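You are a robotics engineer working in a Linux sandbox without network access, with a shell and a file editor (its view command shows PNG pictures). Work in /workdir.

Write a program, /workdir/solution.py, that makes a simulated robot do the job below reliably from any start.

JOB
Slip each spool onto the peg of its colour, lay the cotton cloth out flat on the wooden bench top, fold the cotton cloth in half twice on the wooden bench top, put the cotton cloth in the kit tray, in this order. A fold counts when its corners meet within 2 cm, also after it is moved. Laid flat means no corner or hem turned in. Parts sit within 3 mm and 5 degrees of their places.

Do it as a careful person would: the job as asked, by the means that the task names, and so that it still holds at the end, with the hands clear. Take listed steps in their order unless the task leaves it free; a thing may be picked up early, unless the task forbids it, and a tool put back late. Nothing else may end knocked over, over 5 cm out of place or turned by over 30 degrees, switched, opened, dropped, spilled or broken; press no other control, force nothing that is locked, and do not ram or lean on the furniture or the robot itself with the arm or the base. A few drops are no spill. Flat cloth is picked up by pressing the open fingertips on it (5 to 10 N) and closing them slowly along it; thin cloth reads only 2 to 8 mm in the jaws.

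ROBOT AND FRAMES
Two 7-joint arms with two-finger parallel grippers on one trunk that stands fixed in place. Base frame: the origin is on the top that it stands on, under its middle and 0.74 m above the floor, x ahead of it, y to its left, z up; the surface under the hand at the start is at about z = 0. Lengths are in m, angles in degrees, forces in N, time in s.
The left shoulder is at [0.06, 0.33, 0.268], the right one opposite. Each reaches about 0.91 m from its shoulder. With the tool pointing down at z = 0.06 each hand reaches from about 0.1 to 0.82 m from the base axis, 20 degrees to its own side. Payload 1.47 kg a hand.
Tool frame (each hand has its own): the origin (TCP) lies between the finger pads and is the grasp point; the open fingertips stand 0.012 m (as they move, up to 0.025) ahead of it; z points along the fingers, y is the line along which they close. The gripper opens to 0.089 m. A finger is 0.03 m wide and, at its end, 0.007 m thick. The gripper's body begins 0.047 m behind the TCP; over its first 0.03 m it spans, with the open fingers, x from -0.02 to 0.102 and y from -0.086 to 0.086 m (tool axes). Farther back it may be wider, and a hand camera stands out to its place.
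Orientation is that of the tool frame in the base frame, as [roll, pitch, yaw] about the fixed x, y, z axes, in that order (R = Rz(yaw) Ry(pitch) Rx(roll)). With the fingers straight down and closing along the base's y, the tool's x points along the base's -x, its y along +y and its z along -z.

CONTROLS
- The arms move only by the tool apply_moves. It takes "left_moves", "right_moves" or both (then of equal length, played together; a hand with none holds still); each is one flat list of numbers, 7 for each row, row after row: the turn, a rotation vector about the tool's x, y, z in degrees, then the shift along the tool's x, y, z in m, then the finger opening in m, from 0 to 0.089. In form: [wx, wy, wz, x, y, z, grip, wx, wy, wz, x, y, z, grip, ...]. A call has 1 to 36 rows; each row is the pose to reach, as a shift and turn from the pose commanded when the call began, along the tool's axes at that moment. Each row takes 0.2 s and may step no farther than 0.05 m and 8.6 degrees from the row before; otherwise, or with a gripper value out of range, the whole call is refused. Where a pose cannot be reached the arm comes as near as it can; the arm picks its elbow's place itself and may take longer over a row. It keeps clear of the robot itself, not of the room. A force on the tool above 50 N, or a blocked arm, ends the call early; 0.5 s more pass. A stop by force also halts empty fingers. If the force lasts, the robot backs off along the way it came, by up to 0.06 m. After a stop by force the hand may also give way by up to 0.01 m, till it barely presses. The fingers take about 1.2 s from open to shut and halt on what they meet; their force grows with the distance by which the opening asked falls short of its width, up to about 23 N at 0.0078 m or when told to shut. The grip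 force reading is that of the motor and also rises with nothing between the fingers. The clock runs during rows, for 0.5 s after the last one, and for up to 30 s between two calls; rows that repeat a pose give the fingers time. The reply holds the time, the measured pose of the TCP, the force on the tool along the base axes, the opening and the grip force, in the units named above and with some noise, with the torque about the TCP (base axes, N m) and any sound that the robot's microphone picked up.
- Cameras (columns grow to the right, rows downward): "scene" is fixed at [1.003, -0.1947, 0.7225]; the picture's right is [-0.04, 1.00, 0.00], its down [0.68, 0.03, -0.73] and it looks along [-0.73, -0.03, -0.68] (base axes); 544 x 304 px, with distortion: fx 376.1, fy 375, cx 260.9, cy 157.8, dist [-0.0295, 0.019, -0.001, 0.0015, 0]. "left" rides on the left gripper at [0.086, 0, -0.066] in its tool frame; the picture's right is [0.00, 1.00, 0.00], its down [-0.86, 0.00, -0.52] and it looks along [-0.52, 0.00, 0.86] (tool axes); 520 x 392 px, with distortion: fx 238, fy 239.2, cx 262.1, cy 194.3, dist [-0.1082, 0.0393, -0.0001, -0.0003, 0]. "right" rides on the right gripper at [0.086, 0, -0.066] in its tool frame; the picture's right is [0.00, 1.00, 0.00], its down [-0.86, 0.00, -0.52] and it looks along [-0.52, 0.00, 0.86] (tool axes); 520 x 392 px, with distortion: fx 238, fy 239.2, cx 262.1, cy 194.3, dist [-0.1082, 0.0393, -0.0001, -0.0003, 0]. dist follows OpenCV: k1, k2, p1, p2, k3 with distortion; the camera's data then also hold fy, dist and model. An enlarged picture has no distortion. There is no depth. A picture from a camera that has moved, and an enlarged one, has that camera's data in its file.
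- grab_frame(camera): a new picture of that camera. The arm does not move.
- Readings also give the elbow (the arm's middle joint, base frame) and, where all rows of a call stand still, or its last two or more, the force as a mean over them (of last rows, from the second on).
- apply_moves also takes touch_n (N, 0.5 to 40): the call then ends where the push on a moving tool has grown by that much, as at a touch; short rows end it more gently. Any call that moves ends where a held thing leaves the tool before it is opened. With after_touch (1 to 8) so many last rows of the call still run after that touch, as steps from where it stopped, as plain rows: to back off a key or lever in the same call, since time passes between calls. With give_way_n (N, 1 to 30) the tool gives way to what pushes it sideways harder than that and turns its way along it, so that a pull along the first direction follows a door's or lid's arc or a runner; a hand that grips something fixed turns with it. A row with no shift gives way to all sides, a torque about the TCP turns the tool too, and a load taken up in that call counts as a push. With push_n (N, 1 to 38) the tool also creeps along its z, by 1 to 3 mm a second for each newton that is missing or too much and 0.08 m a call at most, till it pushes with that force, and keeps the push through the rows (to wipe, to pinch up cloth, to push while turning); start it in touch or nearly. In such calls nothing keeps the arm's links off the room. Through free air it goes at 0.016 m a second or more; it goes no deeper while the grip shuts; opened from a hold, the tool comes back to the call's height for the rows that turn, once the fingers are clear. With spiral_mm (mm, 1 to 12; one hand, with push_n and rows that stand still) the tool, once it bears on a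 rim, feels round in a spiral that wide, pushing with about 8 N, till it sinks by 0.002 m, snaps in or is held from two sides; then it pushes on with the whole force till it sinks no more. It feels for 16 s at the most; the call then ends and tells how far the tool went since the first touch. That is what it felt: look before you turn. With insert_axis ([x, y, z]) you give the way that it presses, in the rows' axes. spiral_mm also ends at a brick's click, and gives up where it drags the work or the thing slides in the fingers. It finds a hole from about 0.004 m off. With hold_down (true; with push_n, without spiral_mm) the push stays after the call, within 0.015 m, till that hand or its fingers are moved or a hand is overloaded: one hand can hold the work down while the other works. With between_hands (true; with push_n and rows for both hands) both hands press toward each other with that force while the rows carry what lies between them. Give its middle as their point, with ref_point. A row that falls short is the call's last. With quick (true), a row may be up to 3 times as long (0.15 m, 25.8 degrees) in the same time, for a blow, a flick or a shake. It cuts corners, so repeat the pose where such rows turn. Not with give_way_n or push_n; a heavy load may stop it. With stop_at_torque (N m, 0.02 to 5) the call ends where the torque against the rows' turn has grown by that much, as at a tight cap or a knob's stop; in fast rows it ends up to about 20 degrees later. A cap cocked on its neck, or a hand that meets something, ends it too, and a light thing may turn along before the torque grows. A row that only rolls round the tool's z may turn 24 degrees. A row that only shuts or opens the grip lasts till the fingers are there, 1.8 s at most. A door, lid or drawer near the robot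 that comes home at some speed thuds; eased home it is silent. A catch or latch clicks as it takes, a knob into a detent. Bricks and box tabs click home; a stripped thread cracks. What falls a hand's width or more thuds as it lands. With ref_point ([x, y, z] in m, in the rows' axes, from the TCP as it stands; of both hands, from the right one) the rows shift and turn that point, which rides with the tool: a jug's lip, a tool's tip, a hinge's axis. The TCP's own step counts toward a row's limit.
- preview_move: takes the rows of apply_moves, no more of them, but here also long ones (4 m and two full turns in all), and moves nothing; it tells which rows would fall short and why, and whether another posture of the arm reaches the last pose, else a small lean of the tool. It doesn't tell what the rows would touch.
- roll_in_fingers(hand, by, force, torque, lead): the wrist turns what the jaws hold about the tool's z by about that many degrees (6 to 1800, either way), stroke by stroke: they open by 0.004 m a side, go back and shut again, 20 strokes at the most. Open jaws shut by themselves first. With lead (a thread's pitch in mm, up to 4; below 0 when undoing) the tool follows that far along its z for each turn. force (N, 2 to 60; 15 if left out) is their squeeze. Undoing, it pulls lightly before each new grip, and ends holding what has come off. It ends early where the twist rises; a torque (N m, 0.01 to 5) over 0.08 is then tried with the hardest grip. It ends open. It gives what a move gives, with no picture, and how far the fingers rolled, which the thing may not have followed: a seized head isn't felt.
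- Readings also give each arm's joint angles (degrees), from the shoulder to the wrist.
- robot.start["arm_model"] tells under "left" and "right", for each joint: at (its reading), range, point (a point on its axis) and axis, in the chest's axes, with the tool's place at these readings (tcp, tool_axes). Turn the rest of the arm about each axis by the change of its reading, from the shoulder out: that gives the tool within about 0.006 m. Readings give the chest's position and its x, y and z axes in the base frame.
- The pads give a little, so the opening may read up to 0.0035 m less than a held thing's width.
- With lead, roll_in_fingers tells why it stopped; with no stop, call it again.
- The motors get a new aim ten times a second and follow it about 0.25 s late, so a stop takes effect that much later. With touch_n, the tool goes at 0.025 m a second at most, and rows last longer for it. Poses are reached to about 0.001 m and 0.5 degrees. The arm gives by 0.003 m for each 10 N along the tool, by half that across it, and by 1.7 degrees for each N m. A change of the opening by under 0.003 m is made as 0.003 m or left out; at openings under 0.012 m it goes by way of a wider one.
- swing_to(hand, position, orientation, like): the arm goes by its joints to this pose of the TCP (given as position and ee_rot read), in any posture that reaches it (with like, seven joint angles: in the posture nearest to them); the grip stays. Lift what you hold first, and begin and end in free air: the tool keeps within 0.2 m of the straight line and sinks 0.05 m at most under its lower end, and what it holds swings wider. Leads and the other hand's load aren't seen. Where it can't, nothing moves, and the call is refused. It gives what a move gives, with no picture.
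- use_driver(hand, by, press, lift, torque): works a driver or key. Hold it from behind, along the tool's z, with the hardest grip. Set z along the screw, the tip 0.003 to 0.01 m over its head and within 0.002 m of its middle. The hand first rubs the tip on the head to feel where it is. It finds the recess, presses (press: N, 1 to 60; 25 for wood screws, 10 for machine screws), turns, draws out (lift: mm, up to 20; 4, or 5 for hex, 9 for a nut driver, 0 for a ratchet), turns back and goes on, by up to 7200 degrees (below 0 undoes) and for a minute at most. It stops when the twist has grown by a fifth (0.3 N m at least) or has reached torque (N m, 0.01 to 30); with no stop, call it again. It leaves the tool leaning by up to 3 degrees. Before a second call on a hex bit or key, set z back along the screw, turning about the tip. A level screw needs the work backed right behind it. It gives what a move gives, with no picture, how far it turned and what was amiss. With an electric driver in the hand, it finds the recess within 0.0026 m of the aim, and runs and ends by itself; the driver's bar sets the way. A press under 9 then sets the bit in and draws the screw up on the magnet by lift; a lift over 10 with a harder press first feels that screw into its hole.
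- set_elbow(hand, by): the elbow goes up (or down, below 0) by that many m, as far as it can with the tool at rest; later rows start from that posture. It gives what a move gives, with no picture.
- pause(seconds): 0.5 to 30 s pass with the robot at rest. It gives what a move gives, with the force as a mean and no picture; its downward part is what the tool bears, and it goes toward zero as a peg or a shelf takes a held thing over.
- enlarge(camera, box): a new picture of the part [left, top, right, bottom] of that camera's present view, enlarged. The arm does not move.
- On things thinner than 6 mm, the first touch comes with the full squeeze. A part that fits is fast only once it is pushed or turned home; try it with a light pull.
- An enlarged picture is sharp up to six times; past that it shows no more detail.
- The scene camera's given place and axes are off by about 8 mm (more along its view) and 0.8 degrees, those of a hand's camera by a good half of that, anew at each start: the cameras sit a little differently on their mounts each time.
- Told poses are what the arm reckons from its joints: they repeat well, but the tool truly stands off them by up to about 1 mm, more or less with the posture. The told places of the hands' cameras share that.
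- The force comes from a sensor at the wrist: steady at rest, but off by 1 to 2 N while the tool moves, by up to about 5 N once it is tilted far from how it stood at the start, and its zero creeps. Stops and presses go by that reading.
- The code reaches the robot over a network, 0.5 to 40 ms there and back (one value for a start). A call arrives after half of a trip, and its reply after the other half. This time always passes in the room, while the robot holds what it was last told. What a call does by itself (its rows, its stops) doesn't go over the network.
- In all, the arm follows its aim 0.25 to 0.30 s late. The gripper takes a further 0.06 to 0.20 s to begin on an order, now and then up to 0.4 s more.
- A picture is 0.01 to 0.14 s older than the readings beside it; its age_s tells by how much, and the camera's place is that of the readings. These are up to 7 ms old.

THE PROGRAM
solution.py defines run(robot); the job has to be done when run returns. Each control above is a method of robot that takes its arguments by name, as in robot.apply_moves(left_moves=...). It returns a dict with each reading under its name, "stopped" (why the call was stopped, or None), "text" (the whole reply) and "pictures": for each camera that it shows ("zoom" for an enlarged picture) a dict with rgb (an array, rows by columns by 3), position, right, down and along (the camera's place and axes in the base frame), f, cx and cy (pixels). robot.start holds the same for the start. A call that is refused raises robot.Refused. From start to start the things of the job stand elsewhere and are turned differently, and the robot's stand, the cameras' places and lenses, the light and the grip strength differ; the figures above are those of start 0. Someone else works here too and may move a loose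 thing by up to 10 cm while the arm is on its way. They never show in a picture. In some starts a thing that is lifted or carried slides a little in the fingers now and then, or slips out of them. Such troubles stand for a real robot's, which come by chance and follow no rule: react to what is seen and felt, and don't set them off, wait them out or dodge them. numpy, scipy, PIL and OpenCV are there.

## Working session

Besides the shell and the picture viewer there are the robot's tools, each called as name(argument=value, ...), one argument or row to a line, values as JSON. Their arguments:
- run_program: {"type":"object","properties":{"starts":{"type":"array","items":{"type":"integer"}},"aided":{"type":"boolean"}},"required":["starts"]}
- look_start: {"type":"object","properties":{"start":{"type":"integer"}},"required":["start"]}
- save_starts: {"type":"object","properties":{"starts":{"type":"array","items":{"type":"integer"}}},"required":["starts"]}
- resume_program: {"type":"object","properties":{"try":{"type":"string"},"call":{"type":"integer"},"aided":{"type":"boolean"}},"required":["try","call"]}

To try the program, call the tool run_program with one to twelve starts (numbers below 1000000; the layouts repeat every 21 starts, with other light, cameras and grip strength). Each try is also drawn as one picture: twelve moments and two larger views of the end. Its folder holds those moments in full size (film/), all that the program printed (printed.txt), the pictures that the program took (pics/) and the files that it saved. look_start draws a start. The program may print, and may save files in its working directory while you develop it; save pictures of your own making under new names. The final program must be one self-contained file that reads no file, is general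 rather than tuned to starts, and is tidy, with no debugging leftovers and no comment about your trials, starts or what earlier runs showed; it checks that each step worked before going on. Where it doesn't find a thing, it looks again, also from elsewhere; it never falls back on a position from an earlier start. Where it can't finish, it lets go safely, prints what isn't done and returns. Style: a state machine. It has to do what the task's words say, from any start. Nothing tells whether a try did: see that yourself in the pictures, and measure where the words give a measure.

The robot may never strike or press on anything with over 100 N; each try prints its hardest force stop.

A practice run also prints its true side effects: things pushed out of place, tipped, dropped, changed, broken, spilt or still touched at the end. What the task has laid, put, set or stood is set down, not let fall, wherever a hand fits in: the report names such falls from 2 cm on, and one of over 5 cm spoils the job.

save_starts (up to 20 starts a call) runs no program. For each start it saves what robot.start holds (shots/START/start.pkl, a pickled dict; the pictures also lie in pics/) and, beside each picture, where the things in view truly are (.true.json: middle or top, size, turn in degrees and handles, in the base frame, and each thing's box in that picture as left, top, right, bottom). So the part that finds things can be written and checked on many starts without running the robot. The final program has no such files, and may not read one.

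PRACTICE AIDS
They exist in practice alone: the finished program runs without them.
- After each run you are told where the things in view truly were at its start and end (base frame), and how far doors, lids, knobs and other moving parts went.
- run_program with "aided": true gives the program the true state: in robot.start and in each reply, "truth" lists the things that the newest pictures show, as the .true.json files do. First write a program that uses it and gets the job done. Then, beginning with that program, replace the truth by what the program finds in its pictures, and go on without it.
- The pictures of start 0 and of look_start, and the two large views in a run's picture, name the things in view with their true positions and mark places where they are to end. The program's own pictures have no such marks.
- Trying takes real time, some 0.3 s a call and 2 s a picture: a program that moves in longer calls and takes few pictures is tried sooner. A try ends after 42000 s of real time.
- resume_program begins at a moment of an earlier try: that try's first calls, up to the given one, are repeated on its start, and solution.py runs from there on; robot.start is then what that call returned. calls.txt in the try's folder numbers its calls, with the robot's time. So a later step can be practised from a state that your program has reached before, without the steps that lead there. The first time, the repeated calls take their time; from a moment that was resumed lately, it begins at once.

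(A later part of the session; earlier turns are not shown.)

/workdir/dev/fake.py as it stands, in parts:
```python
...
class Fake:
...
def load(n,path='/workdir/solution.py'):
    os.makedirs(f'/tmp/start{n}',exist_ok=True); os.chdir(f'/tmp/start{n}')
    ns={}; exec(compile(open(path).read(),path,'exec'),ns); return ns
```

```bash
cd /workdir; cat dev/hooks.py dev/e5.py dev/fake.py dev/geo.py dev/sheet.py
```

```text
# ---- development hooks (not part of the final program)
import os, pickle, time
START = int(os.getcwd().split('start')[-1].split('_')[0])
_LOG = open('log.txt', 'w')
def log(*a): print(*a, file=_LOG, flush=True)
print_ = print
class Dev: n = 0; truth = None; t0 = time.time(); tag = ''
def tcloth():
    for t in Dev.truth or []:
        if 'cloth' in t['name']: return t
def tcorners(): return np.array(tcloth()['own_corners'])
def show(tag=''):
    c = tcloth()
    log('TRUE', tag, 'call', Dev.n, c and (c['own_corners'], c['lies_open'], c['top_z']))
_call = Rig.call
def _logged(self, control, **kw):
    if Dev.n == 0: Dev.truth = self.robot.start.get('truth')
    r = _call(self, control, **kw)
    Dev.n += 1
    if r.get('truth'): Dev.truth = r['truth']
    if r.get('pictures'):
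        for name, pic in r['pictures'].items():
            pickle.dump(dict(pic=pic, cam=kw.get('camera'), truth=Dev.truth, r={k: v for k, v in self.now.items() if k not in ('pictures', 'truth', 'text', 'arm_model')}), open(f"k{Dev.n:03d}_{Dev.tag}_{name[0]}{kw.get('camera')}.pkl", 'wb'))
    elif 'left_position' in r:
        opt = ' '.join(f'{k}={v}' for k, v in kw.items() if k not in ('left_moves', 'right_moves', 'like', 'position', 'orientation', 'hand'))
        for h in HANDS:
            if h + '_moves' in kw or kw.get('hand') == h:
                log(f"  [{Dev.n}] t={r['time_s']} {h[0]} p={self.position(h).round(4).tolist()} o={[round(x) for x in self.pose(h)[3:6]]} F={r[h+'_force']} w={self.width(h)} gf={self.squeeze(h)} j={[round(x) for x in self.joints(h)]} {opt} {'STOP '+r['stopped'][11:90] if r['stopped'] else ''}")
    return r
Rig.call = _logged
def frame(g,cam,tag): Dev.tag=tag; return g.call('grab_frame',camera=cam)['pictures'][cam]
def zoom(g,cam,box,tag): Dev.tag=tag; return g.call('enlarge',camera=cam,box=box)['pictures']['zoom']
def pick_yaw(g,h,q,yaw):
    mid=g.arm[h].azimuth(q)+180
    return yaw if abs(wrap(yaw-mid))<=90 else yaw+180
def pinch(g, spots, op, force=6):
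    g.go({h:[dict(p=[*q,0.10],yaw=pick_yaw(g,h,q,y),grip=op,lean=(0,0),ease=True),dict(z=0.04,lean=(0,0)),dict(z=0.029)] for h,(q,y) in spots.items()})
    g.move({h:[dict(rows=3),dict(grip=0.0)] for h in spots},push_n=force)
    for k in range(3):
        weak=[h for h in spots if g.squeeze(h)<11]
        if not weak: break
        log('weak',weak); g.move({h:[dict(grip=0.009),dict(grip=0.0)] for h in weak})
def lay(g, yc, x0, yaws, op):
    g.go({h:[dict(z=0.10,ease=True),dict(p=[0.45,yc+SIDE[h]*0.125,0.30],lean=(0,0),ease=True),dict(p=[x0,yc+SIDE[h]*0.13,0.385],yaw=yaws[h],lean=(30,0),ease=True)] for h in HANDS})
    g.move({'left':dict(by=[0,0.06,0])},touch_n=1.2)
    w=g.position('left')[1]-g.position('right')[1]; log('span',w,g.force('left'),g.force('right')); show('taut')
    w-=0.006
    g.go({h:[dict(p=[x0-0.02,yc+SIDE[h]*w/2,0.34],ease=True),dict(p=[0.285,yc+SIDE[h]*w/2,0.055],lean=(0,0),step=0.04,ease=True),dict(p=[0.265,yc+SIDE[h]*w/2,0.031],lean=(0,0))] for h in HANDS})
    show('down'); log('hands',g.position('left'),g.position('right'))
    g.go({h:[dict(grip=op),dict(z=0.10,ease=True),dict(p=[0.36,yc+SIDE[h]*0.2,0.22],lean=(0,0),ease=True)] for h in HANDS})
    show('laid')
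def view(g,tag):
    g.go({'left':dict(p=[0.38,0.3,0.3],lean=(0,0),yaw=180),'right':dict(p=[0.38,-0.09,0.40],yaw=180,lean=(16,0),ease=True,grip=OPEN)})
    zoom(g,'right',[110,10,410,236],tag)
VAR=[('bis',.04,.025,0),('bis',.04,.035,0),('bis',.06,.04,0),('bis',.03,.03,0),
     ('perp',.04,.008,.02),('perp',.04,.018,.02),('perp',.04,.03,.02),('perp',.06,.012,.02),('perp',.06,.025,.025),('perp',.03,.022,.02),
     ('par',.04,.02,.012),('par',.04,.02,.03)]
def run(robot):
    g = Rig(robot)
    for h in HANDS:
        P=np.array([0.40,0.3*SIDE[h],0.33,180,0,0,OPEN]); g.swing(h,P,g.posture(h,P))
    for i,(x,y,z,yaw,l) in enumerate([(0.42,0.3,0.40,180,(14,0)),(0.40,0.24,0.30,250,(5,15)),(0.44,0.36,0.30,110,(0,-15))]):
        g.go({h:dict(p=[x,y*SIDE[h],z],yaw=180+(yaw-180)*SIDE[h],lean=(l[0],l[1]*SIDE[h]),ease=True) for h in HANDS})
        for h in HANDS: frame(g,h,'survey')
    c = tcorners(); m = np.array(tcloth()['centre'])
    kind,op,a,b=VAR[(START//21)%12]; log('VAR',kind,op,a,b)
    try:
        for h,k in (('right',2),('left',3)):
            u=unit((m-c[k])[:2]); q=c[k][:2]+u*0.032
            if h=='left': g.go({h:dict(p=[0.35,0.0,0.22],lean=(0,0),yaw=120)})
            pinch(g,{h:(q,bearing(u))},0.05)
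            if h=='right': g.go({h:dict(by=[0.02,-0.01,0.03])})
        yc=-0.07
        lay(g,yc,0.60,{'left':135,'right':225},0.04)
        for rep in range(4):
            view(g,'laid')
            g.go({'right':dict(p=[0.45,-0.25,0.25],lean=(0,0)),'left':dict(p=[0.45,0.15,0.25])})
            for attempt in range(2):
                c=tcorners(); far=np.argsort(-c[:,0])[:2]; far=far[np.argsort(-c[far,1])]
                e=unit((c[far[0]]-c[far[1]])[:2]); n=perp(e); n*=-np.sign(n[0])
                sp={}
                for h,k in zip(HANDS,far):
                    inw=-e*SIDE[h]; u=unit(n+inw)
                    if attempt: sp[h]=(c[k][:2]+u*0.04,bearing(u))
                    elif kind=='bis': sp[h]=(c[k][:2]+u*a,bearing(u))
                    elif kind=='perp': sp[h]=(c[k][:2]+n*a+inw*b,bearing(inw))
                    else: sp[h]=(c[k][:2]+n*a+inw*b,bearing(n))
                pinch(g,sp,0.05 if attempt else op)
                w0=[g.width(h) for h in HANDS]
                st=g.move({h:dict(z=0.07) for h in HANDS})
                c2=tcorners()
                log('PINCH',kind,op,a,b,'att',attempt,'w0',w0,'w',[g.width(h) for h in HANDS],'gf',[g.squeeze(h) for h in HANDS],'rel',[((c2[k]-g.position(h))*1000).round().tolist() for h,k in zip(HANDS,far)])
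                if all(g.width(h)>0.0008 for h in HANDS): break
                g.move({h:[dict(z=0.031),dict(grip=0.04),dict(z=0.1)] for h in HANDS})
            else: break
            yaws={h:g.pose(h)[3] for h in HANDS}
            lay(g,yc,0.60,yaws,0.04)
        view(g,'laid')
    except Trouble as e: log('TROUBLE',e)
    log('real',time.time()-Dev.t0)
# kinematic stand-in for the robot, to catch planning errors offline
import pickle,numpy as np,json,glob,os,sys
from scipy.spatial.transform import Rotation
class Fake:
    class Refused(Exception): pass
    def __init__(s,n,ns):
        s.start=pickle.load(open(f'/workdir/shots/{n}/start.pkl','rb')); s.ns=ns
        s.start['truth']=json.load(open(f'/workdir/shots/{n}/pics/000_scene.true.json'))['things']
        s.r=dict(s.start); s.r['pictures']={}
        s.arm={h:ns['Arm'](h,s.start['arm_model'][h],np.array(s.start['chest position'])) for h in ('left','right')}
    def _set(s,h,p,R,q):
        s.r[h+'_position']=list(p); s.r[h+'_ee_rot']=list(Rotation.from_matrix(R).as_euler('xyz',degrees=True)); s.r[h+'_joint angles']=list(q)
    def swing_to(s,hand,position,orientation,like):
        s._set(hand,position,Rotation.from_euler('xyz',orientation,degrees=True).as_matrix(),like); s.r['time_s']+=3.5; return dict(s.r)
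    def apply_moves(s,left_moves=None,right_moves=None,**o):
        for h,m in (('left',left_moves),('right',right_moves)):
            if m is None: continue
            m=np.array(m).reshape(-1,7); p0=np.array(s.r[h+'_position']); R0=Rotation.from_euler('xyz',s.r[h+'_ee_rot'],degrees=True).as_matrix(); q=np.array(s.r[h+'_joint angles'])
            pp,Rp=p0,R0
            for row in m:
                p=p0+R0@row[3:6]; R=R0@Rotation.from_rotvec(row[:3],degrees=True).as_matrix()
                assert np.linalg.norm(p-pp)<=0.05 and s.ns['turn_between'](R,Rp)<=8.6,('row too long',np.linalg.norm(p-pp),s.ns['turn_between'](R,Rp))
                q2=s.arm[h].inverse(q,p,R,30); q=q if q2 is None else q2; pp,Rp=p,R
            s._set(h,p,R,q); s.r[h+'_width']=max(m[-1,6],0.002); s.r[h+'_gripper_force']=22 if m[-1,6]==0 else 0
        s.r['time_s']=round(s.r['time_s']+0.5+0.2*len(m),1); return dict(s.r)
    def pause(s,seconds): return dict(s.r)
    def grab_frame(s,camera): return dict(stopped=None,pictures={camera:s.start['pictures'][camera]})
    def enlarge(s,camera,box): return dict(stopped=None,pictures={'zoom':s.start['pictures'][camera]})
def load(n,path='/workdir/solution.py'):
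    os.makedirs(f'/tmp/start{n}',exist_ok=True); os.chdir(f'/tmp/start{n}')
    ns={}; exec(compile(open(path).read(),path,'exec'),ns); return ns
import numpy as np, cv2, pickle, glob
def project(pic, P):
    P=np.asarray(P,float); d=P-pic['position']
    z=d@pic['along']; x=(d@pic['right'])/z; y=(d@pic['down'])/z
    if 'dist' in pic:
        k1,k2,p1,p2,k3=pic['dist']; r2=x*x+y*y; f=1+r2*(k1+r2*(k2+r2*k3))
        x,y=x*f+2*p1*x*y+p2*(r2+2*x*x), y*f+p1*(r2+2*y*y)+2*p2*x*y
    return np.stack([pic['cx']+pic['f']*x, pic['cy']+pic.get('fy',pic['f'])*y],-1)
def top(pic,c,half,res,z=0.0,yaw=0):
    n=int(2*half/res); a=(np.arange(n)-n/2+0.5)*res
    U,V=np.meshgrid(-a,-a,indexing='ij'); cs,sn=np.cos(np.radians(yaw)),np.sin(np.radians(yaw))
    P=np.stack([c[0]+U*cs-V*sn,c[1]+U*sn+V*cs,np.full_like(U,z)],-1)
    uv=project(pic,P).astype(np.float32)
    return cv2.remap(pic['rgb'],uv[...,0],uv[...,1],cv2.INTER_CUBIC)
import sys,glob,cv2,numpy as np,os
# sheet.py rundir pattern[,pattern] cols scale [first last]
d,pat,cols,sc=sys.argv[1],sys.argv[2],int(sys.argv[3]),float(sys.argv[4])
lo,hi=(int(sys.argv[5]),int(sys.argv[6])) if len(sys.argv)>5 else (1,9999)
fs=[]
for dd in d.split(','):
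    fs+=sorted(f for p in pat.split(',') for f in glob.glob(f'runs/{dd}/pics/*{p}*.png') if lo<=int(os.path.basename(f).split('_')[0])<=hi)
ims=[]
H=max(cv2.imread(f).shape[0] for f in fs)
for f in fs:
    x=cv2.imread(f); x=cv2.copyMakeBorder(x,0,H-x.shape[0],0,544-x.shape[1],0)
    x=cv2.resize(x,None,fx=sc,fy=sc,interpolation=cv2.INTER_AREA)
    cv2.putText(x,f.split('/')[1][4:].replace('start','s')+' '+os.path.basename(f)[:-4],(3,14),0,0.45,(0,0,255),1); ims.append(x)
while len(ims)%cols: ims.append(ims[0]*0)
cv2.imwrite('dev/v.png',np.vstack([np.hstack(ims[i:i+cols]) for i in range(0,len(ims),cols)]))
print(len(fs))
```

```bash
cd /workdir; sed -i 's/0.5+0.2\*len(m),1)/0.5+0.2*(len(left_moves or right_moves)\/\/7),1)/' dev/fake.py; cat src/a_arms.py dev/hooks.py dev/e5.py > solution.py
cat > dev/dry.py <<'E'
import sys,time; sys.path.insert(0,'/workdir/dev')
from fake import *
n=int(sys.argv[1]); ns=load(n); f=Fake(n%21 if n>39 else n,ns); t=time.time(); ns['run'](f); print('cpu',time.time()-t); print(open('log.txt').read()[-int(sys.argv[2]) if len(sys.argv)>2 else -3000:])
E
python3 dev/dry.py 20 5000
```

```text
cpu 0.3439218997955322
  [1] t=3.5 l p=[0.4, 0.3, 0.33] o=[180, 0, 0] F=[0.0, 0.0, 0.0] w=0.0887 gf=0.1 j=[5, -27, 0, 126, 0, 81, 5]  
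  [2] t=7.0 r p=[0.4, -0.3, 0.33] o=[180, 0, 0] F=[0.0, 0.0, 0.0] w=0.0887 gf=0.0 j=[5, -27, 0, 126, 0, 81, 5]  
  [3] t=7.9 l p=[0.42, 0.3, 0.4] o=[180, 14, 0] F=[0.0, 0.0, 0.0] w=0.0887 gf=0 j=[5, -33, 1, 123, -1, 76, 5]  
  [3] t=7.9 r p=[0.42, -0.3, 0.4] o=[180, 14, 0] F=[0.0, 0.0, 0.0] w=0.0887 gf=0 j=[5, -33, 0, 123, -1, 76, 5]  
  [6] t=10.4 l p=[0.4, 0.24, 0.3] o=[-110, 5, 15] F=[0.0, 0.0, 0.0] w=0.0887 gf=0 j=[-11, -29, 29, 130, -2, 75, 86]  
  [6] t=10.4 r p=[0.4, -0.24, 0.3] o=[110, 5, -15] F=[0.0, 0.0, 0.0] w=0.0887 gf=0 j=[-11, -29, 29, 130, -2, 75, 86]  
  [9] t=14.7 l p=[0.44, 0.36, 0.3] o=[110, 0, -15] F=[0.0, 0.0, 0.0] w=0.0887 gf=0 j=[11, -18, -21, 123, 8, 77, -81]  
  [9] t=14.7 r p=[0.44, -0.36, 0.3] o=[-110, 0, 15] F=[0.0, 0.0, 0.0] w=0.0887 gf=0 j=[11, -18, -21, 123, 8, 77, -81]  
VAR bis 0.04 0.025 0
  [12] t=18.8 r p=[0.3642, -0.3657, 0.029] o=[141, 0, 0] F=[0.0, 0.0, 0.0] w=0.05 gf=0 j=[-10, -4, 3, 162, 1, 22, 32]  
  [13] t=20.1 r p=[0.3642, -0.3657, 0.029] o=[141, 0, 0] F=[0.0, 0.0, 0.0] w=0.002 gf=22 j=[-10, -4, 3, 162, 1, 22, 32] push_n=6 
  [14] t=20.8 r p=[0.3842, -0.3757, 0.059] o=[141, 0, 0] F=[0.0, 0.0, 0.0] w=0.002 gf=22 j=[-10, -7, 2, 158, 1, 30, 31]  
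  [15] t=23.1 l p=[0.35, 0.0, 0.22] o=[120, 0, 0] F=[0.0, 0.0, 0.0] w=0.0887 gf=0 j=[26, -6, 22, 124, 2, 61, -13]  
  [16] t=25.4 l p=[0.2456, -0.2104, 0.029] o=[113, 0, 0] F=[0.0, 0.0, 0.0] w=0.05 gf=0 j=[48, 38, 26, 103, -23, 44, 19]  
  [17] t=26.7 l p=[0.2456, -0.2104, 0.029] o=[113, 0, 0] F=[0.0, 0.0, 0.0] w=0.002 gf=22 j=[48, 38, 26, 103, -23, 44, 19] push_n=6 
  [18] t=31.8 l p=[0.6, 0.06, 0.385] o=[135, 30, 0] F=[0.0, 0.0, 0.0] w=0.002 gf=22 j=[13, 5, 19, 96, -21, 55, -5]  
  [18] t=31.8 r p=[0.6, -0.2, 0.385] o=[-135, 30, 0] F=[0.0, 0.0, 0.0] w=0.002 gf=22 j=[4, -7, 11, 110, -9, 48, -25]  
  [19] t=32.7 l p=[0.6, 0.12, 0.385] o=[135, 30, 0] F=[0.0, 0.0, 0.0] w=0.002 gf=22 j=[9, -1, 16, 103, -15, 51, -13] touch_n=1.2 
span 0.3200047018345418 [0. 0. 0.] [0. 0. 0.]
TRUE taut call 19 ([[0.187, -0.368, 0.001], [0.284, -0.344, 0.02], [0.389, -0.386, 0.002], [0.233, -0.181, 0.001]], 0.28, 0.084)
  [20] t=36.0 l p=[0.265, 0.087, 0.031] o=[135, 0, 0] F=[0.0, 0.0, 0.0] w=0.002 gf=22 j=[24, -3, 27, 160, 4, 23, 2]  
  [20] t=36.0 r p=[0.265, -0.227, 0.031] o=[-135, 0, 0] F=[0.0, 0.0, 0.0] w=0.002 gf=22 j=[18, -21, 12, 177, 11, 24, -25]  
TRUE down call 20 ([[0.187, -0.368, 0.001], [0.284, -0.344, 0.02], [0.389, -0.386, 0.002], [0.233, -0.181, 0.001]], 0.28, 0.084)
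hands [0.26499903 0.08700558 0.03099616] [ 0.26499615 -0.22700291  0.03100292]
  [21] t=37.9 l p=[0.36, 0.13, 0.22] o=[135, 0, 0] F=[0.0, 0.0, 0.0] w=0.04 gf=0 j=[18, -21, 14, 139, 6, 62, -16]  
  [21] t=37.9 r p=[0.36, -0.27, 0.22] o=[-135, 0, 0] F=[0.0, 0.0, 0.0] w=0.04 gf=0 j=[9, -32, 2, 148, 1, 65, -35]  
TRUE laid call 21 ([[0.187, -0.368, 0.001], [0.284, -0.344, 0.02], [0.389, -0.386, 0.002], [0.233, -0.181, 0.001]], 0.28, 0.084)
  [22] t=39.8 l p=[0.38, 0.3, 0.3] o=[-180, 0, 0] F=[0.0, 0.0, 0.0] w=0.04 gf=0 j=[1, -31, 4, 134, 2, 77, 3]  
  [22] t=39.8 r p=[0.38, -0.09, 0.4] o=[-180, 16, 0] F=[0.0, 0.0, 0.0] w=0.089 gf=0 j=[2, -29, 30, 116, 6, 76, 29]  
  [24] t=41.3 l p=[0.45, 0.15, 0.25] o=[-180, 0, 0] F=[0.0, 0.0, 0.0] w=0.04 gf=0 j=[6, -9, 18, 122, 3, 66, 22]  
  [24] t=41.3 r p=[0.45, -0.25, 0.25] o=[-180, 0, 0] F=[0.0, 0.0, 0.0] w=0.089 gf=0 j=[-5, -15, 15, 128, 4, 66, 8]  
TROUBLE no safe path
real 0.34839820861816406
```

run_program(
  starts=[20,41,62,83,104,125,146,167,188,209,230,251],
  aided=true,
)

```text
start 20: the program ran to its end; ended at 31 s after 18 calls; force stops 0; side effects: kit cloth is still touched; picture: runs/010_start20/film.png
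truly, at the start (base frame, m): twine spool middle [0.507, 0.232, 0.027], turned 170.0 degrees; twine spool middle [0.514, 0.332, 0.027], turned 170.0 degrees; twine spool middle [0.38, 0.264, 0.027], turned 170.0 degrees; twine spool middle [0.422, 0.358, 0.027], turned 170.0 degrees; cotton cloth middle [0.284, -0.3, 0.026], its own corners [[0.187, -0.368, 0.001], [0.284, -0.344, 0.02], [0.389, -0.386, 0.002], [0.233, -0.181, 0.001]], 28% lying open; wooden bench top top [0.218, 0.18, 0.0], turned 90.0 degrees; kit tray top [0.458, 0.3, 0.006], turned -10.0 degrees; kit tray middle [0.463, 0.331, 0.025], turned -10.0 degrees
truly, at the end (base frame, m): twine spool middle [0.507, 0.232, 0.027], turned 170.0 degrees; twine spool middle [0.514, 0.332, 0.027], turned 170.0 degrees; twine spool middle [0.38, 0.264, 0.027], turned 170.0 degrees; twine spool middle [0.422, 0.358, 0.027], turned 170.0 degrees; cotton cloth middle [0.288, -0.309, 0.033], its own corners [[0.191, -0.367, 0.001], [0.286, -0.354, 0.018], [0.404, -0.384, 0.096], [0.244, -0.173, 0.001]], 26% lying open; wooden bench top top [0.218, 0.18, 0.0], turned 90.0 degrees; kit tray top [0.458, 0.3, 0.006], turned -10.0 degrees

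start 41: the program ran to its end; ended at 52 s after 24 calls; force stops 0; side effects: none; picture: runs/010_start41/film.png
truly, at the start (base frame, m): twine spool middle [0.507, 0.232, 0.027], turned 170.0 degrees; twine spool middle [0.514, 0.332, 0.027], turned 170.0 degrees; twine spool middle [0.38, 0.264, 0.027], turned 170.0 degrees; twine spool middle [0.422, 0.358, 0.027], turned 170.0 degrees; cotton cloth middle [0.284, -0.3, 0.026], its own corners [[0.187, -0.368, 0.001], [0.284, -0.344, 0.02], [0.389, -0.386, 0.002], [0.233, -0.181, 0.001]], 28% lying open; wooden bench top top [0.218, 0.18, 0.0], turned 90.0 degrees; kit tray top [0.458, 0.3, 0.006], turned -10.0 degrees; kit tray middle [0.463, 0.331, 0.025], turned -10.0 degrees
truly, at the end (base frame, m): twine spool middle [0.507, 0.232, 0.027], turned 170.0 degrees; twine spool middle [0.514, 0.332, 0.027], turned 170.0 degrees; twine spool middle [0.38, 0.264, 0.027], turned 170.0 degrees; twine spool middle [0.422, 0.358, 0.027], turned 170.0 degrees; cotton cloth middle [0.415, -0.233, 0.012], its own corners [[0.444, -0.21, 0.001], [0.467, -0.349, 0.001], [0.278, -0.202, 0.016], [0.536, -0.273, 0.001]], 30% lying open; wooden bench top top [0.218, 0.18, 0.0], turned 90.0 degrees; kit tray top [0.458, 0.3, 0.006], turned -10.0 degrees; kit tray middle [0.463, 0.331, 0.025], turned -10.0 degrees

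start 62: the program ran to its end; ended at 32 s after 18 calls; force stops 0; side effects: kit cloth is still touched; picture: runs/010_start62/film.png
truly, at the start (base frame, m): twine spool middle [0.507, 0.232, 0.027], turned 170.0 degrees; twine spool middle [0.514, 0.332, 0.027], turned 170.0 degrees; twine spool middle [0.38, 0.264, 0.027], turned 170.0 degrees; twine spool middle [0.422, 0.358, 0.027], turned 170.0 degrees; cotton cloth middle [0.284, -0.3, 0.026], its own corners [[0.187, -0.368, 0.001], [0.284, -0.344, 0.02], [0.389, -0.386, 0.002], [0.233, -0.181, 0.001]], 28% lying open; wooden bench top top [0.218, 0.18, 0.0], turned 90.0 degrees; kit tray top [0.458, 0.3, 0.006], turned -10.0 degrees; kit tray middle [0.463, 0.331, 0.025], turned -10.0 degrees
truly, at the end (base frame, m): twine spool middle [0.507, 0.232, 0.027], turned 170.0 degrees; twine spool middle [0.514, 0.332, 0.027], turned 170.0 degrees; twine spool middle [0.38, 0.264, 0.027], turned 170.0 degrees; twine spool middle [0.422, 0.358, 0.027], turned 170.0 degrees; cotton cloth middle [0.288, -0.306, 0.031], its own corners [[0.189, -0.367, 0.001], [0.284, -0.345, 0.02], [0.406, -0.385, 0.098], [0.255, -0.163, 0.001]], 26% lying open; wooden bench top top [0.218, 0.18, 0.0], turned 90.0 degrees; kit tray top [0.458, 0.3, 0.006], turned -10.0 degrees

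start 83: the program ran to its end; ended at 32 s after 18 calls; force stops 0; side effects: kit cloth is still touched; picture: runs/010_start83/film.png
truly, at the start (base frame, m): twine spool middle [0.507, 0.232, 0.027], turned 170.0 degrees; twine spool middle [0.514, 0.332, 0.027], turned 170.0 degrees; twine spool middle [0.38, 0.264, 0.027], turned 170.0 degrees; twine spool middle [0.422, 0.358, 0.027], turned 170.0 degrees; cotton cloth middle [0.284, -0.3, 0.026], its own corners [[0.187, -0.368, 0.001], [0.284, -0.344, 0.02], [0.389, -0.386, 0.002], [0.233, -0.181, 0.001]], 28% lying open; wooden bench top top [0.218, 0.18, 0.0], turned 90.0 degrees; kit tray top [0.458, 0.3, 0.006], turned -10.0 degrees; kit tray middle [0.463, 0.331, 0.025], turned -10.0 degrees
truly, at the end (base frame, m): twine spool middle [0.507, 0.232, 0.027], turned 170.0 degrees; twine spool middle [0.514, 0.332, 0.027], turned 170.0 degrees; twine spool middle [0.38, 0.264, 0.027], turned 170.0 degrees; twine spool middle [0.422, 0.358, 0.027], turned 170.0 degrees; cotton cloth middle [0.289, -0.31, 0.032], its own corners [[0.193, -0.366, 0.001], [0.284, -0.354, 0.02], [0.402, -0.381, 0.099], [0.248, -0.171, 0.001]], 27% lying open; wooden bench top top [0.218, 0.18, 0.0], turned 90.0 degrees; kit tray top [0.458, 0.3, 0.006], turned -10.0 degrees

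start 104: the program ran to its end; ended at 31 s after 18 calls; force stops 0; side effects: kit cloth is still touched; picture: runs/010_start104/film.png
truly, at the start (base frame, m): twine spool middle [0.507, 0.232, 0.027], turned 170.0 degrees; twine spool middle [0.514, 0.332, 0.027], turned 170.0 degrees; twine spool middle [0.38, 0.264, 0.027], turned 170.0 degrees; twine spool middle [0.422, 0.358, 0.027], turned 170.0 degrees; cotton cloth middle [0.284, -0.3, 0.026], its own corners [[0.187, -0.368, 0.001], [0.284, -0.344, 0.02], [0.389, -0.386, 0.002], [0.233, -0.181, 0.001]], 28% lying open; wooden bench top top [0.218, 0.18, 0.0], turned 90.0 degrees; kit tray top [0.458, 0.3, 0.006], turned -10.0 degrees; kit tray middle [0.463, 0.331, 0.025], turned -10.0 degrees
truly, at the end (base frame, m): twine spool middle [0.507, 0.232, 0.027], turned 170.0 degrees; twine spool middle [0.514, 0.332, 0.027], turned 170.0 degrees; twine spool middle [0.38, 0.264, 0.027], turned 170.0 degrees; twine spool middle [0.422, 0.358, 0.027], turned 170.0 degrees; cotton cloth middle [0.286, -0.306, 0.031], its own corners [[0.188, -0.368, 0.001], [0.284, -0.345, 0.02], [0.408, -0.389, 0.094], [0.249, -0.168, 0.001]], 25% lying open; wooden bench top top [0.218, 0.18, 0.0], turned 90.0 degrees; kit tray top [0.458, 0.3, 0.006], turned -10.0 degrees

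start 125: the program ran to its end; ended at 33 s after 18 calls; force stops 0; side effects: kit cloth is still touched; picture: runs/010_start125/film.png
truly, at the start (base frame, m): twine spool middle [0.507, 0.232, 0.027], turned 170.0 degrees; twine spool middle [0.514, 0.332, 0.027], turned 170.0 degrees; twine spool middle [0.38, 0.264, 0.027], turned 170.0 degrees; twine spool middle [0.422, 0.358, 0.027], turned 170.0 degrees; cotton cloth middle [0.284, -0.3, 0.026], its own corners [[0.187, -0.368, 0.001], [0.284, -0.344, 0.02], [0.389, -0.386, 0.002], [0.233, -0.181, 0.001]], 28% lying open; wooden bench top top [0.218, 0.18, 0.0], turned 90.0 degrees; kit tray top [0.458, 0.3, 0.006], turned -10.0 degrees; kit tray middle [0.463, 0.331, 0.025], turned -10.0 degrees
truly, at the end (base frame, m): twine spool middle [0.507, 0.232, 0.027], turned 170.0 degrees; twine spool middle [0.514, 0.332, 0.027], turned 170.0 degrees; twine spool middle [0.38, 0.264, 0.027], turned 170.0 degrees; twine spool middle [0.422, 0.358, 0.027], turned 170.0 degrees; cotton cloth middle [0.29, -0.312, 0.032], its own corners [[0.193, -0.366, 0.001], [0.285, -0.355, 0.019], [0.375, -0.395, 0.068], [0.263, -0.167, 0.001]], 25% lying open; wooden bench top top [0.218, 0.18, 0.0], turned 90.0 degrees; kit tray top [0.458, 0.3, 0.006], turned -10.0 degrees

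start 146: the program ran to its end; ended at 32 s after 18 calls; force stops 0; side effects: kit cloth is still touched; picture: runs/010_start146/film.png
truly, at the start (base frame, m): twine spool middle [0.507, 0.232, 0.027], turned 170.0 degrees; twine spool middle [0.514, 0.332, 0.027], turned 170.0 degrees; twine spool middle [0.38, 0.264, 0.027], turned 170.0 degrees; twine spool middle [0.422, 0.358, 0.027], turned 170.0 degrees; cotton cloth middle [0.284, -0.3, 0.026], its own corners [[0.187, -0.368, 0.001], [0.284, -0.344, 0.02], [0.389, -0.386, 0.002], [0.233, -0.181, 0.001]], 28% lying open; wooden bench top top [0.218, 0.18, 0.0], turned 90.0 degrees; kit tray top [0.458, 0.3, 0.006], turned -10.0 degrees; kit tray middle [0.463, 0.331, 0.025], turned -10.0 degrees
truly, at the end (base frame, m): twine spool middle [0.507, 0.232, 0.027], turned 170.0 degrees; twine spool middle [0.514, 0.332, 0.027], turned 170.0 degrees; twine spool middle [0.38, 0.264, 0.027], turned 170.0 degrees; twine spool middle [0.422, 0.358, 0.027], turned 170.0 degrees; cotton cloth middle [0.291, -0.313, 0.032], its own corners [[0.192, -0.367, 0.001], [0.285, -0.355, 0.018], [0.404, -0.385, 0.097], [0.272, -0.162, 0.001]], 25% lying open; wooden bench top top [0.218, 0.18, 0.0], turned 90.0 degrees; kit tray top [0.458, 0.3, 0.006], turned -10.0 degrees

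start 167: the program ran to its end; ended at 33 s after 18 calls; force stops 0; side effects: kit cloth is still touched; picture: runs/010_start167/film.png
truly, at the start (base frame, m): twine spool middle [0.507, 0.232, 0.027], turned 170.0 degrees; twine spool middle [0.514, 0.332, 0.027], turned 170.0 degrees; twine spool middle [0.38, 0.264, 0.027], turned 170.0 degrees; twine spool middle [0.422, 0.358, 0.027], turned 170.0 degrees; cotton cloth middle [0.284, -0.3, 0.026], its own corners [[0.187, -0.368, 0.001], [0.284, -0.344, 0.02], [0.389, -0.386, 0.002], [0.233, -0.181, 0.001]], 28% lying open; wooden bench top top [0.218, 0.18, 0.0], turned 90.0 degrees; kit tray top [0.458, 0.3, 0.006], turned -10.0 degrees; kit tray middle [0.463, 0.331, 0.025], turned -10.0 degrees
truly, at the end (base frame, m): twine spool middle [0.507, 0.232, 0.027], turned 170.0 degrees; twine spool middle [0.514, 0.332, 0.027], turned 170.0 degrees; twine spool middle [0.38, 0.264, 0.027], turned 170.0 degrees; twine spool middle [0.422, 0.358, 0.027], turned 170.0 degrees; cotton cloth middle [0.288, -0.306, 0.03], its own corners [[0.188, -0.367, 0.001], [0.284, -0.345, 0.019], [0.408, -0.394, 0.088], [0.256, -0.167, 0.001]], 26% lying open; wooden bench top top [0.218, 0.18, 0.0], turned 90.0 degrees; kit tray top [0.458, 0.3, 0.006], turned -10.0 degrees

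start 188: the program ran to its end; ended at 34 s after 18 calls; force stops 0; side effects: kit cloth is still touched; picture: runs/010_start188/film.png
truly, at the start (base frame, m): twine spool middle [0.507, 0.232, 0.027], turned 170.0 degrees; twine spool middle [0.514, 0.332, 0.027], turned 170.0 degrees; twine spool middle [0.38, 0.264, 0.027], turned 170.0 degrees; twine spool middle [0.422, 0.358, 0.027], turned 170.0 degrees; cotton cloth middle [0.284, -0.3, 0.026], its own corners [[0.187, -0.368, 0.001], [0.284, -0.344, 0.02], [0.389, -0.386, 0.002], [0.233, -0.181, 0.001]], 28% lying open; wooden bench top top [0.218, 0.18, 0.0], turned 90.0 degrees; kit tray top [0.458, 0.3, 0.006], turned -10.0 degrees; kit tray middle [0.463, 0.331, 0.025], turned -10.0 degrees
truly, at the end (base frame, m): twine spool middle [0.507, 0.232, 0.027], turned 170.0 degrees; twine spool middle [0.514, 0.332, 0.027], turned 170.0 degrees; twine spool middle [0.38, 0.264, 0.027], turned 170.0 degrees; twine spool middle [0.422, 0.358, 0.027], turned 170.0 degrees; cotton cloth middle [0.286, -0.307, 0.031], its own corners [[0.19, -0.367, 0.001], [0.284, -0.346, 0.02], [0.405, -0.402, 0.074], [0.248, -0.173, 0.001]], 25% lying open; wooden bench top top [0.218, 0.18, 0.0], turned 90.0 degrees; kit tray top [0.458, 0.3, 0.006], turned -10.0 degrees

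start 209: the program ran to its end; ended at 32 s after 18 calls; force stops 0; side effects: kit cloth is still touched; picture: runs/010_start209/film.png
truly, at the start (base frame, m): twine spool middle [0.507, 0.232, 0.027], turned 170.0 degrees; twine spool middle [0.514, 0.332, 0.027], turned 170.0 degrees; twine spool middle [0.38, 0.264, 0.027], turned 170.0 degrees; twine spool middle [0.422, 0.358, 0.027], turned 170.0 degrees; cotton cloth middle [0.284, -0.3, 0.026], its own corners [[0.187, -0.368, 0.001], [0.284, -0.344, 0.02], [0.389, -0.386, 0.002], [0.233, -0.181, 0.001]], 28% lying open; wooden bench top top [0.218, 0.18, 0.0], turned 90.0 degrees; kit tray top [0.458, 0.3, 0.006], turned -10.0 degrees; kit tray middle [0.463, 0.331, 0.025], turned -10.0 degrees
truly, at the end (base frame, m): twine spool middle [0.507, 0.232, 0.027], turned 170.0 degrees; twine spool middle [0.514, 0.332, 0.027], turned 170.0 degrees; twine spool middle [0.38, 0.264, 0.027], turned 170.0 degrees; twine spool middle [0.422, 0.358, 0.027], turned 170.0 degrees; cotton cloth middle [0.288, -0.31, 0.033], its own corners [[0.192, -0.367, 0.001], [0.284, -0.355, 0.019], [0.404, -0.384, 0.096], [0.245, -0.17, 0.001]], 27% lying open; wooden bench top top [0.218, 0.18, 0.0], turned 90.0 degrees; kit tray top [0.458, 0.3, 0.006], turned -10.0 degrees

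start 230: the program ran to its end; ended at 32 s after 18 calls; force stops 0; side effects: kit cloth is still touched; picture: runs/010_start230/film.png
truly, at the start (base frame, m): twine spool middle [0.507, 0.232, 0.027], turned 170.0 degrees; twine spool middle [0.514, 0.332, 0.027], turned 170.0 degrees; twine spool middle [0.38, 0.264, 0.027], turned 170.0 degrees; twine spool middle [0.422, 0.358, 0.027], turned 170.0 degrees; cotton cloth middle [0.284, -0.3, 0.026], its own corners [[0.187, -0.368, 0.001], [0.284, -0.344, 0.02], [0.389, -0.386, 0.002], [0.233, -0.181, 0.001]], 28% lying open; wooden bench top top [0.218, 0.18, 0.0], turned 90.0 degrees; kit tray top [0.458, 0.3, 0.006], turned -10.0 degrees; kit tray middle [0.463, 0.331, 0.025], turned -10.0 degrees
truly, at the end (base frame, m): twine spool middle [0.507, 0.232, 0.027], turned 170.0 degrees; twine spool middle [0.514, 0.332, 0.027], turned 170.0 degrees; twine spool middle [0.38, 0.264, 0.027], turned 170.0 degrees; twine spool middle [0.422, 0.358, 0.027], turned 170.0 degrees; cotton cloth middle [0.287, -0.307, 0.032], its own corners [[0.191, -0.366, 0.001], [0.284, -0.347, 0.019], [0.402, -0.382, 0.101], [0.242, -0.172, 0.001]], 26% lying open; wooden bench top top [0.218, 0.18, 0.0], turned 90.0 degrees; kit tray top [0.458, 0.3, 0.006], turned -10.0 degrees

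start 251: the program ran to its end; ended at 171 s after 63 calls; force stops 0; side effects: kit cloth is still touched; picture: runs/010_start251/film.png
truly, at the start (base frame, m): twine spool middle [0.507, 0.232, 0.027], turned 170.0 degrees; twine spool middle [0.514, 0.332, 0.027], turned 170.0 degrees; twine spool middle [0.38, 0.264, 0.027], turned 170.0 degrees; twine spool middle [0.422, 0.358, 0.027], turned 170.0 degrees; cotton cloth middle [0.284, -0.3, 0.026], its own corners [[0.187, -0.368, 0.001], [0.284, -0.344, 0.02], [0.389, -0.386, 0.002], [0.233, -0.181, 0.001]], 28% lying open; kit tray top [0.458, 0.3, 0.006], turned -10.0 degrees; kit tray middle [0.463, 0.331, 0.025], turned -10.0 degrees
truly, at the end (base frame, m): twine spool middle [0.507, 0.232, 0.027], turned 170.0 degrees; twine spool middle [0.514, 0.332, 0.027], turned 170.0 degrees; twine spool middle [0.38, 0.264, 0.027], turned 170.0 degrees; twine spool middle [0.422, 0.358, 0.027], turned 170.0 degrees; cotton cloth middle [0.457, -0.225, 0.117], its own corners [[0.535, -0.266, 0.014], [0.488, -0.202, 0.257], [0.416, -0.384, 0.094], [0.445, -0.137, 0.002]], 20% lying open; wooden bench top top [0.218, 0.18, 0.0], turned 90.0 degrees; kit tray top [0.458, 0.3, 0.006], turned -10.0 degrees; kit tray middle [0.463, 0.331, 0.025], turned -10.0 degrees
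```

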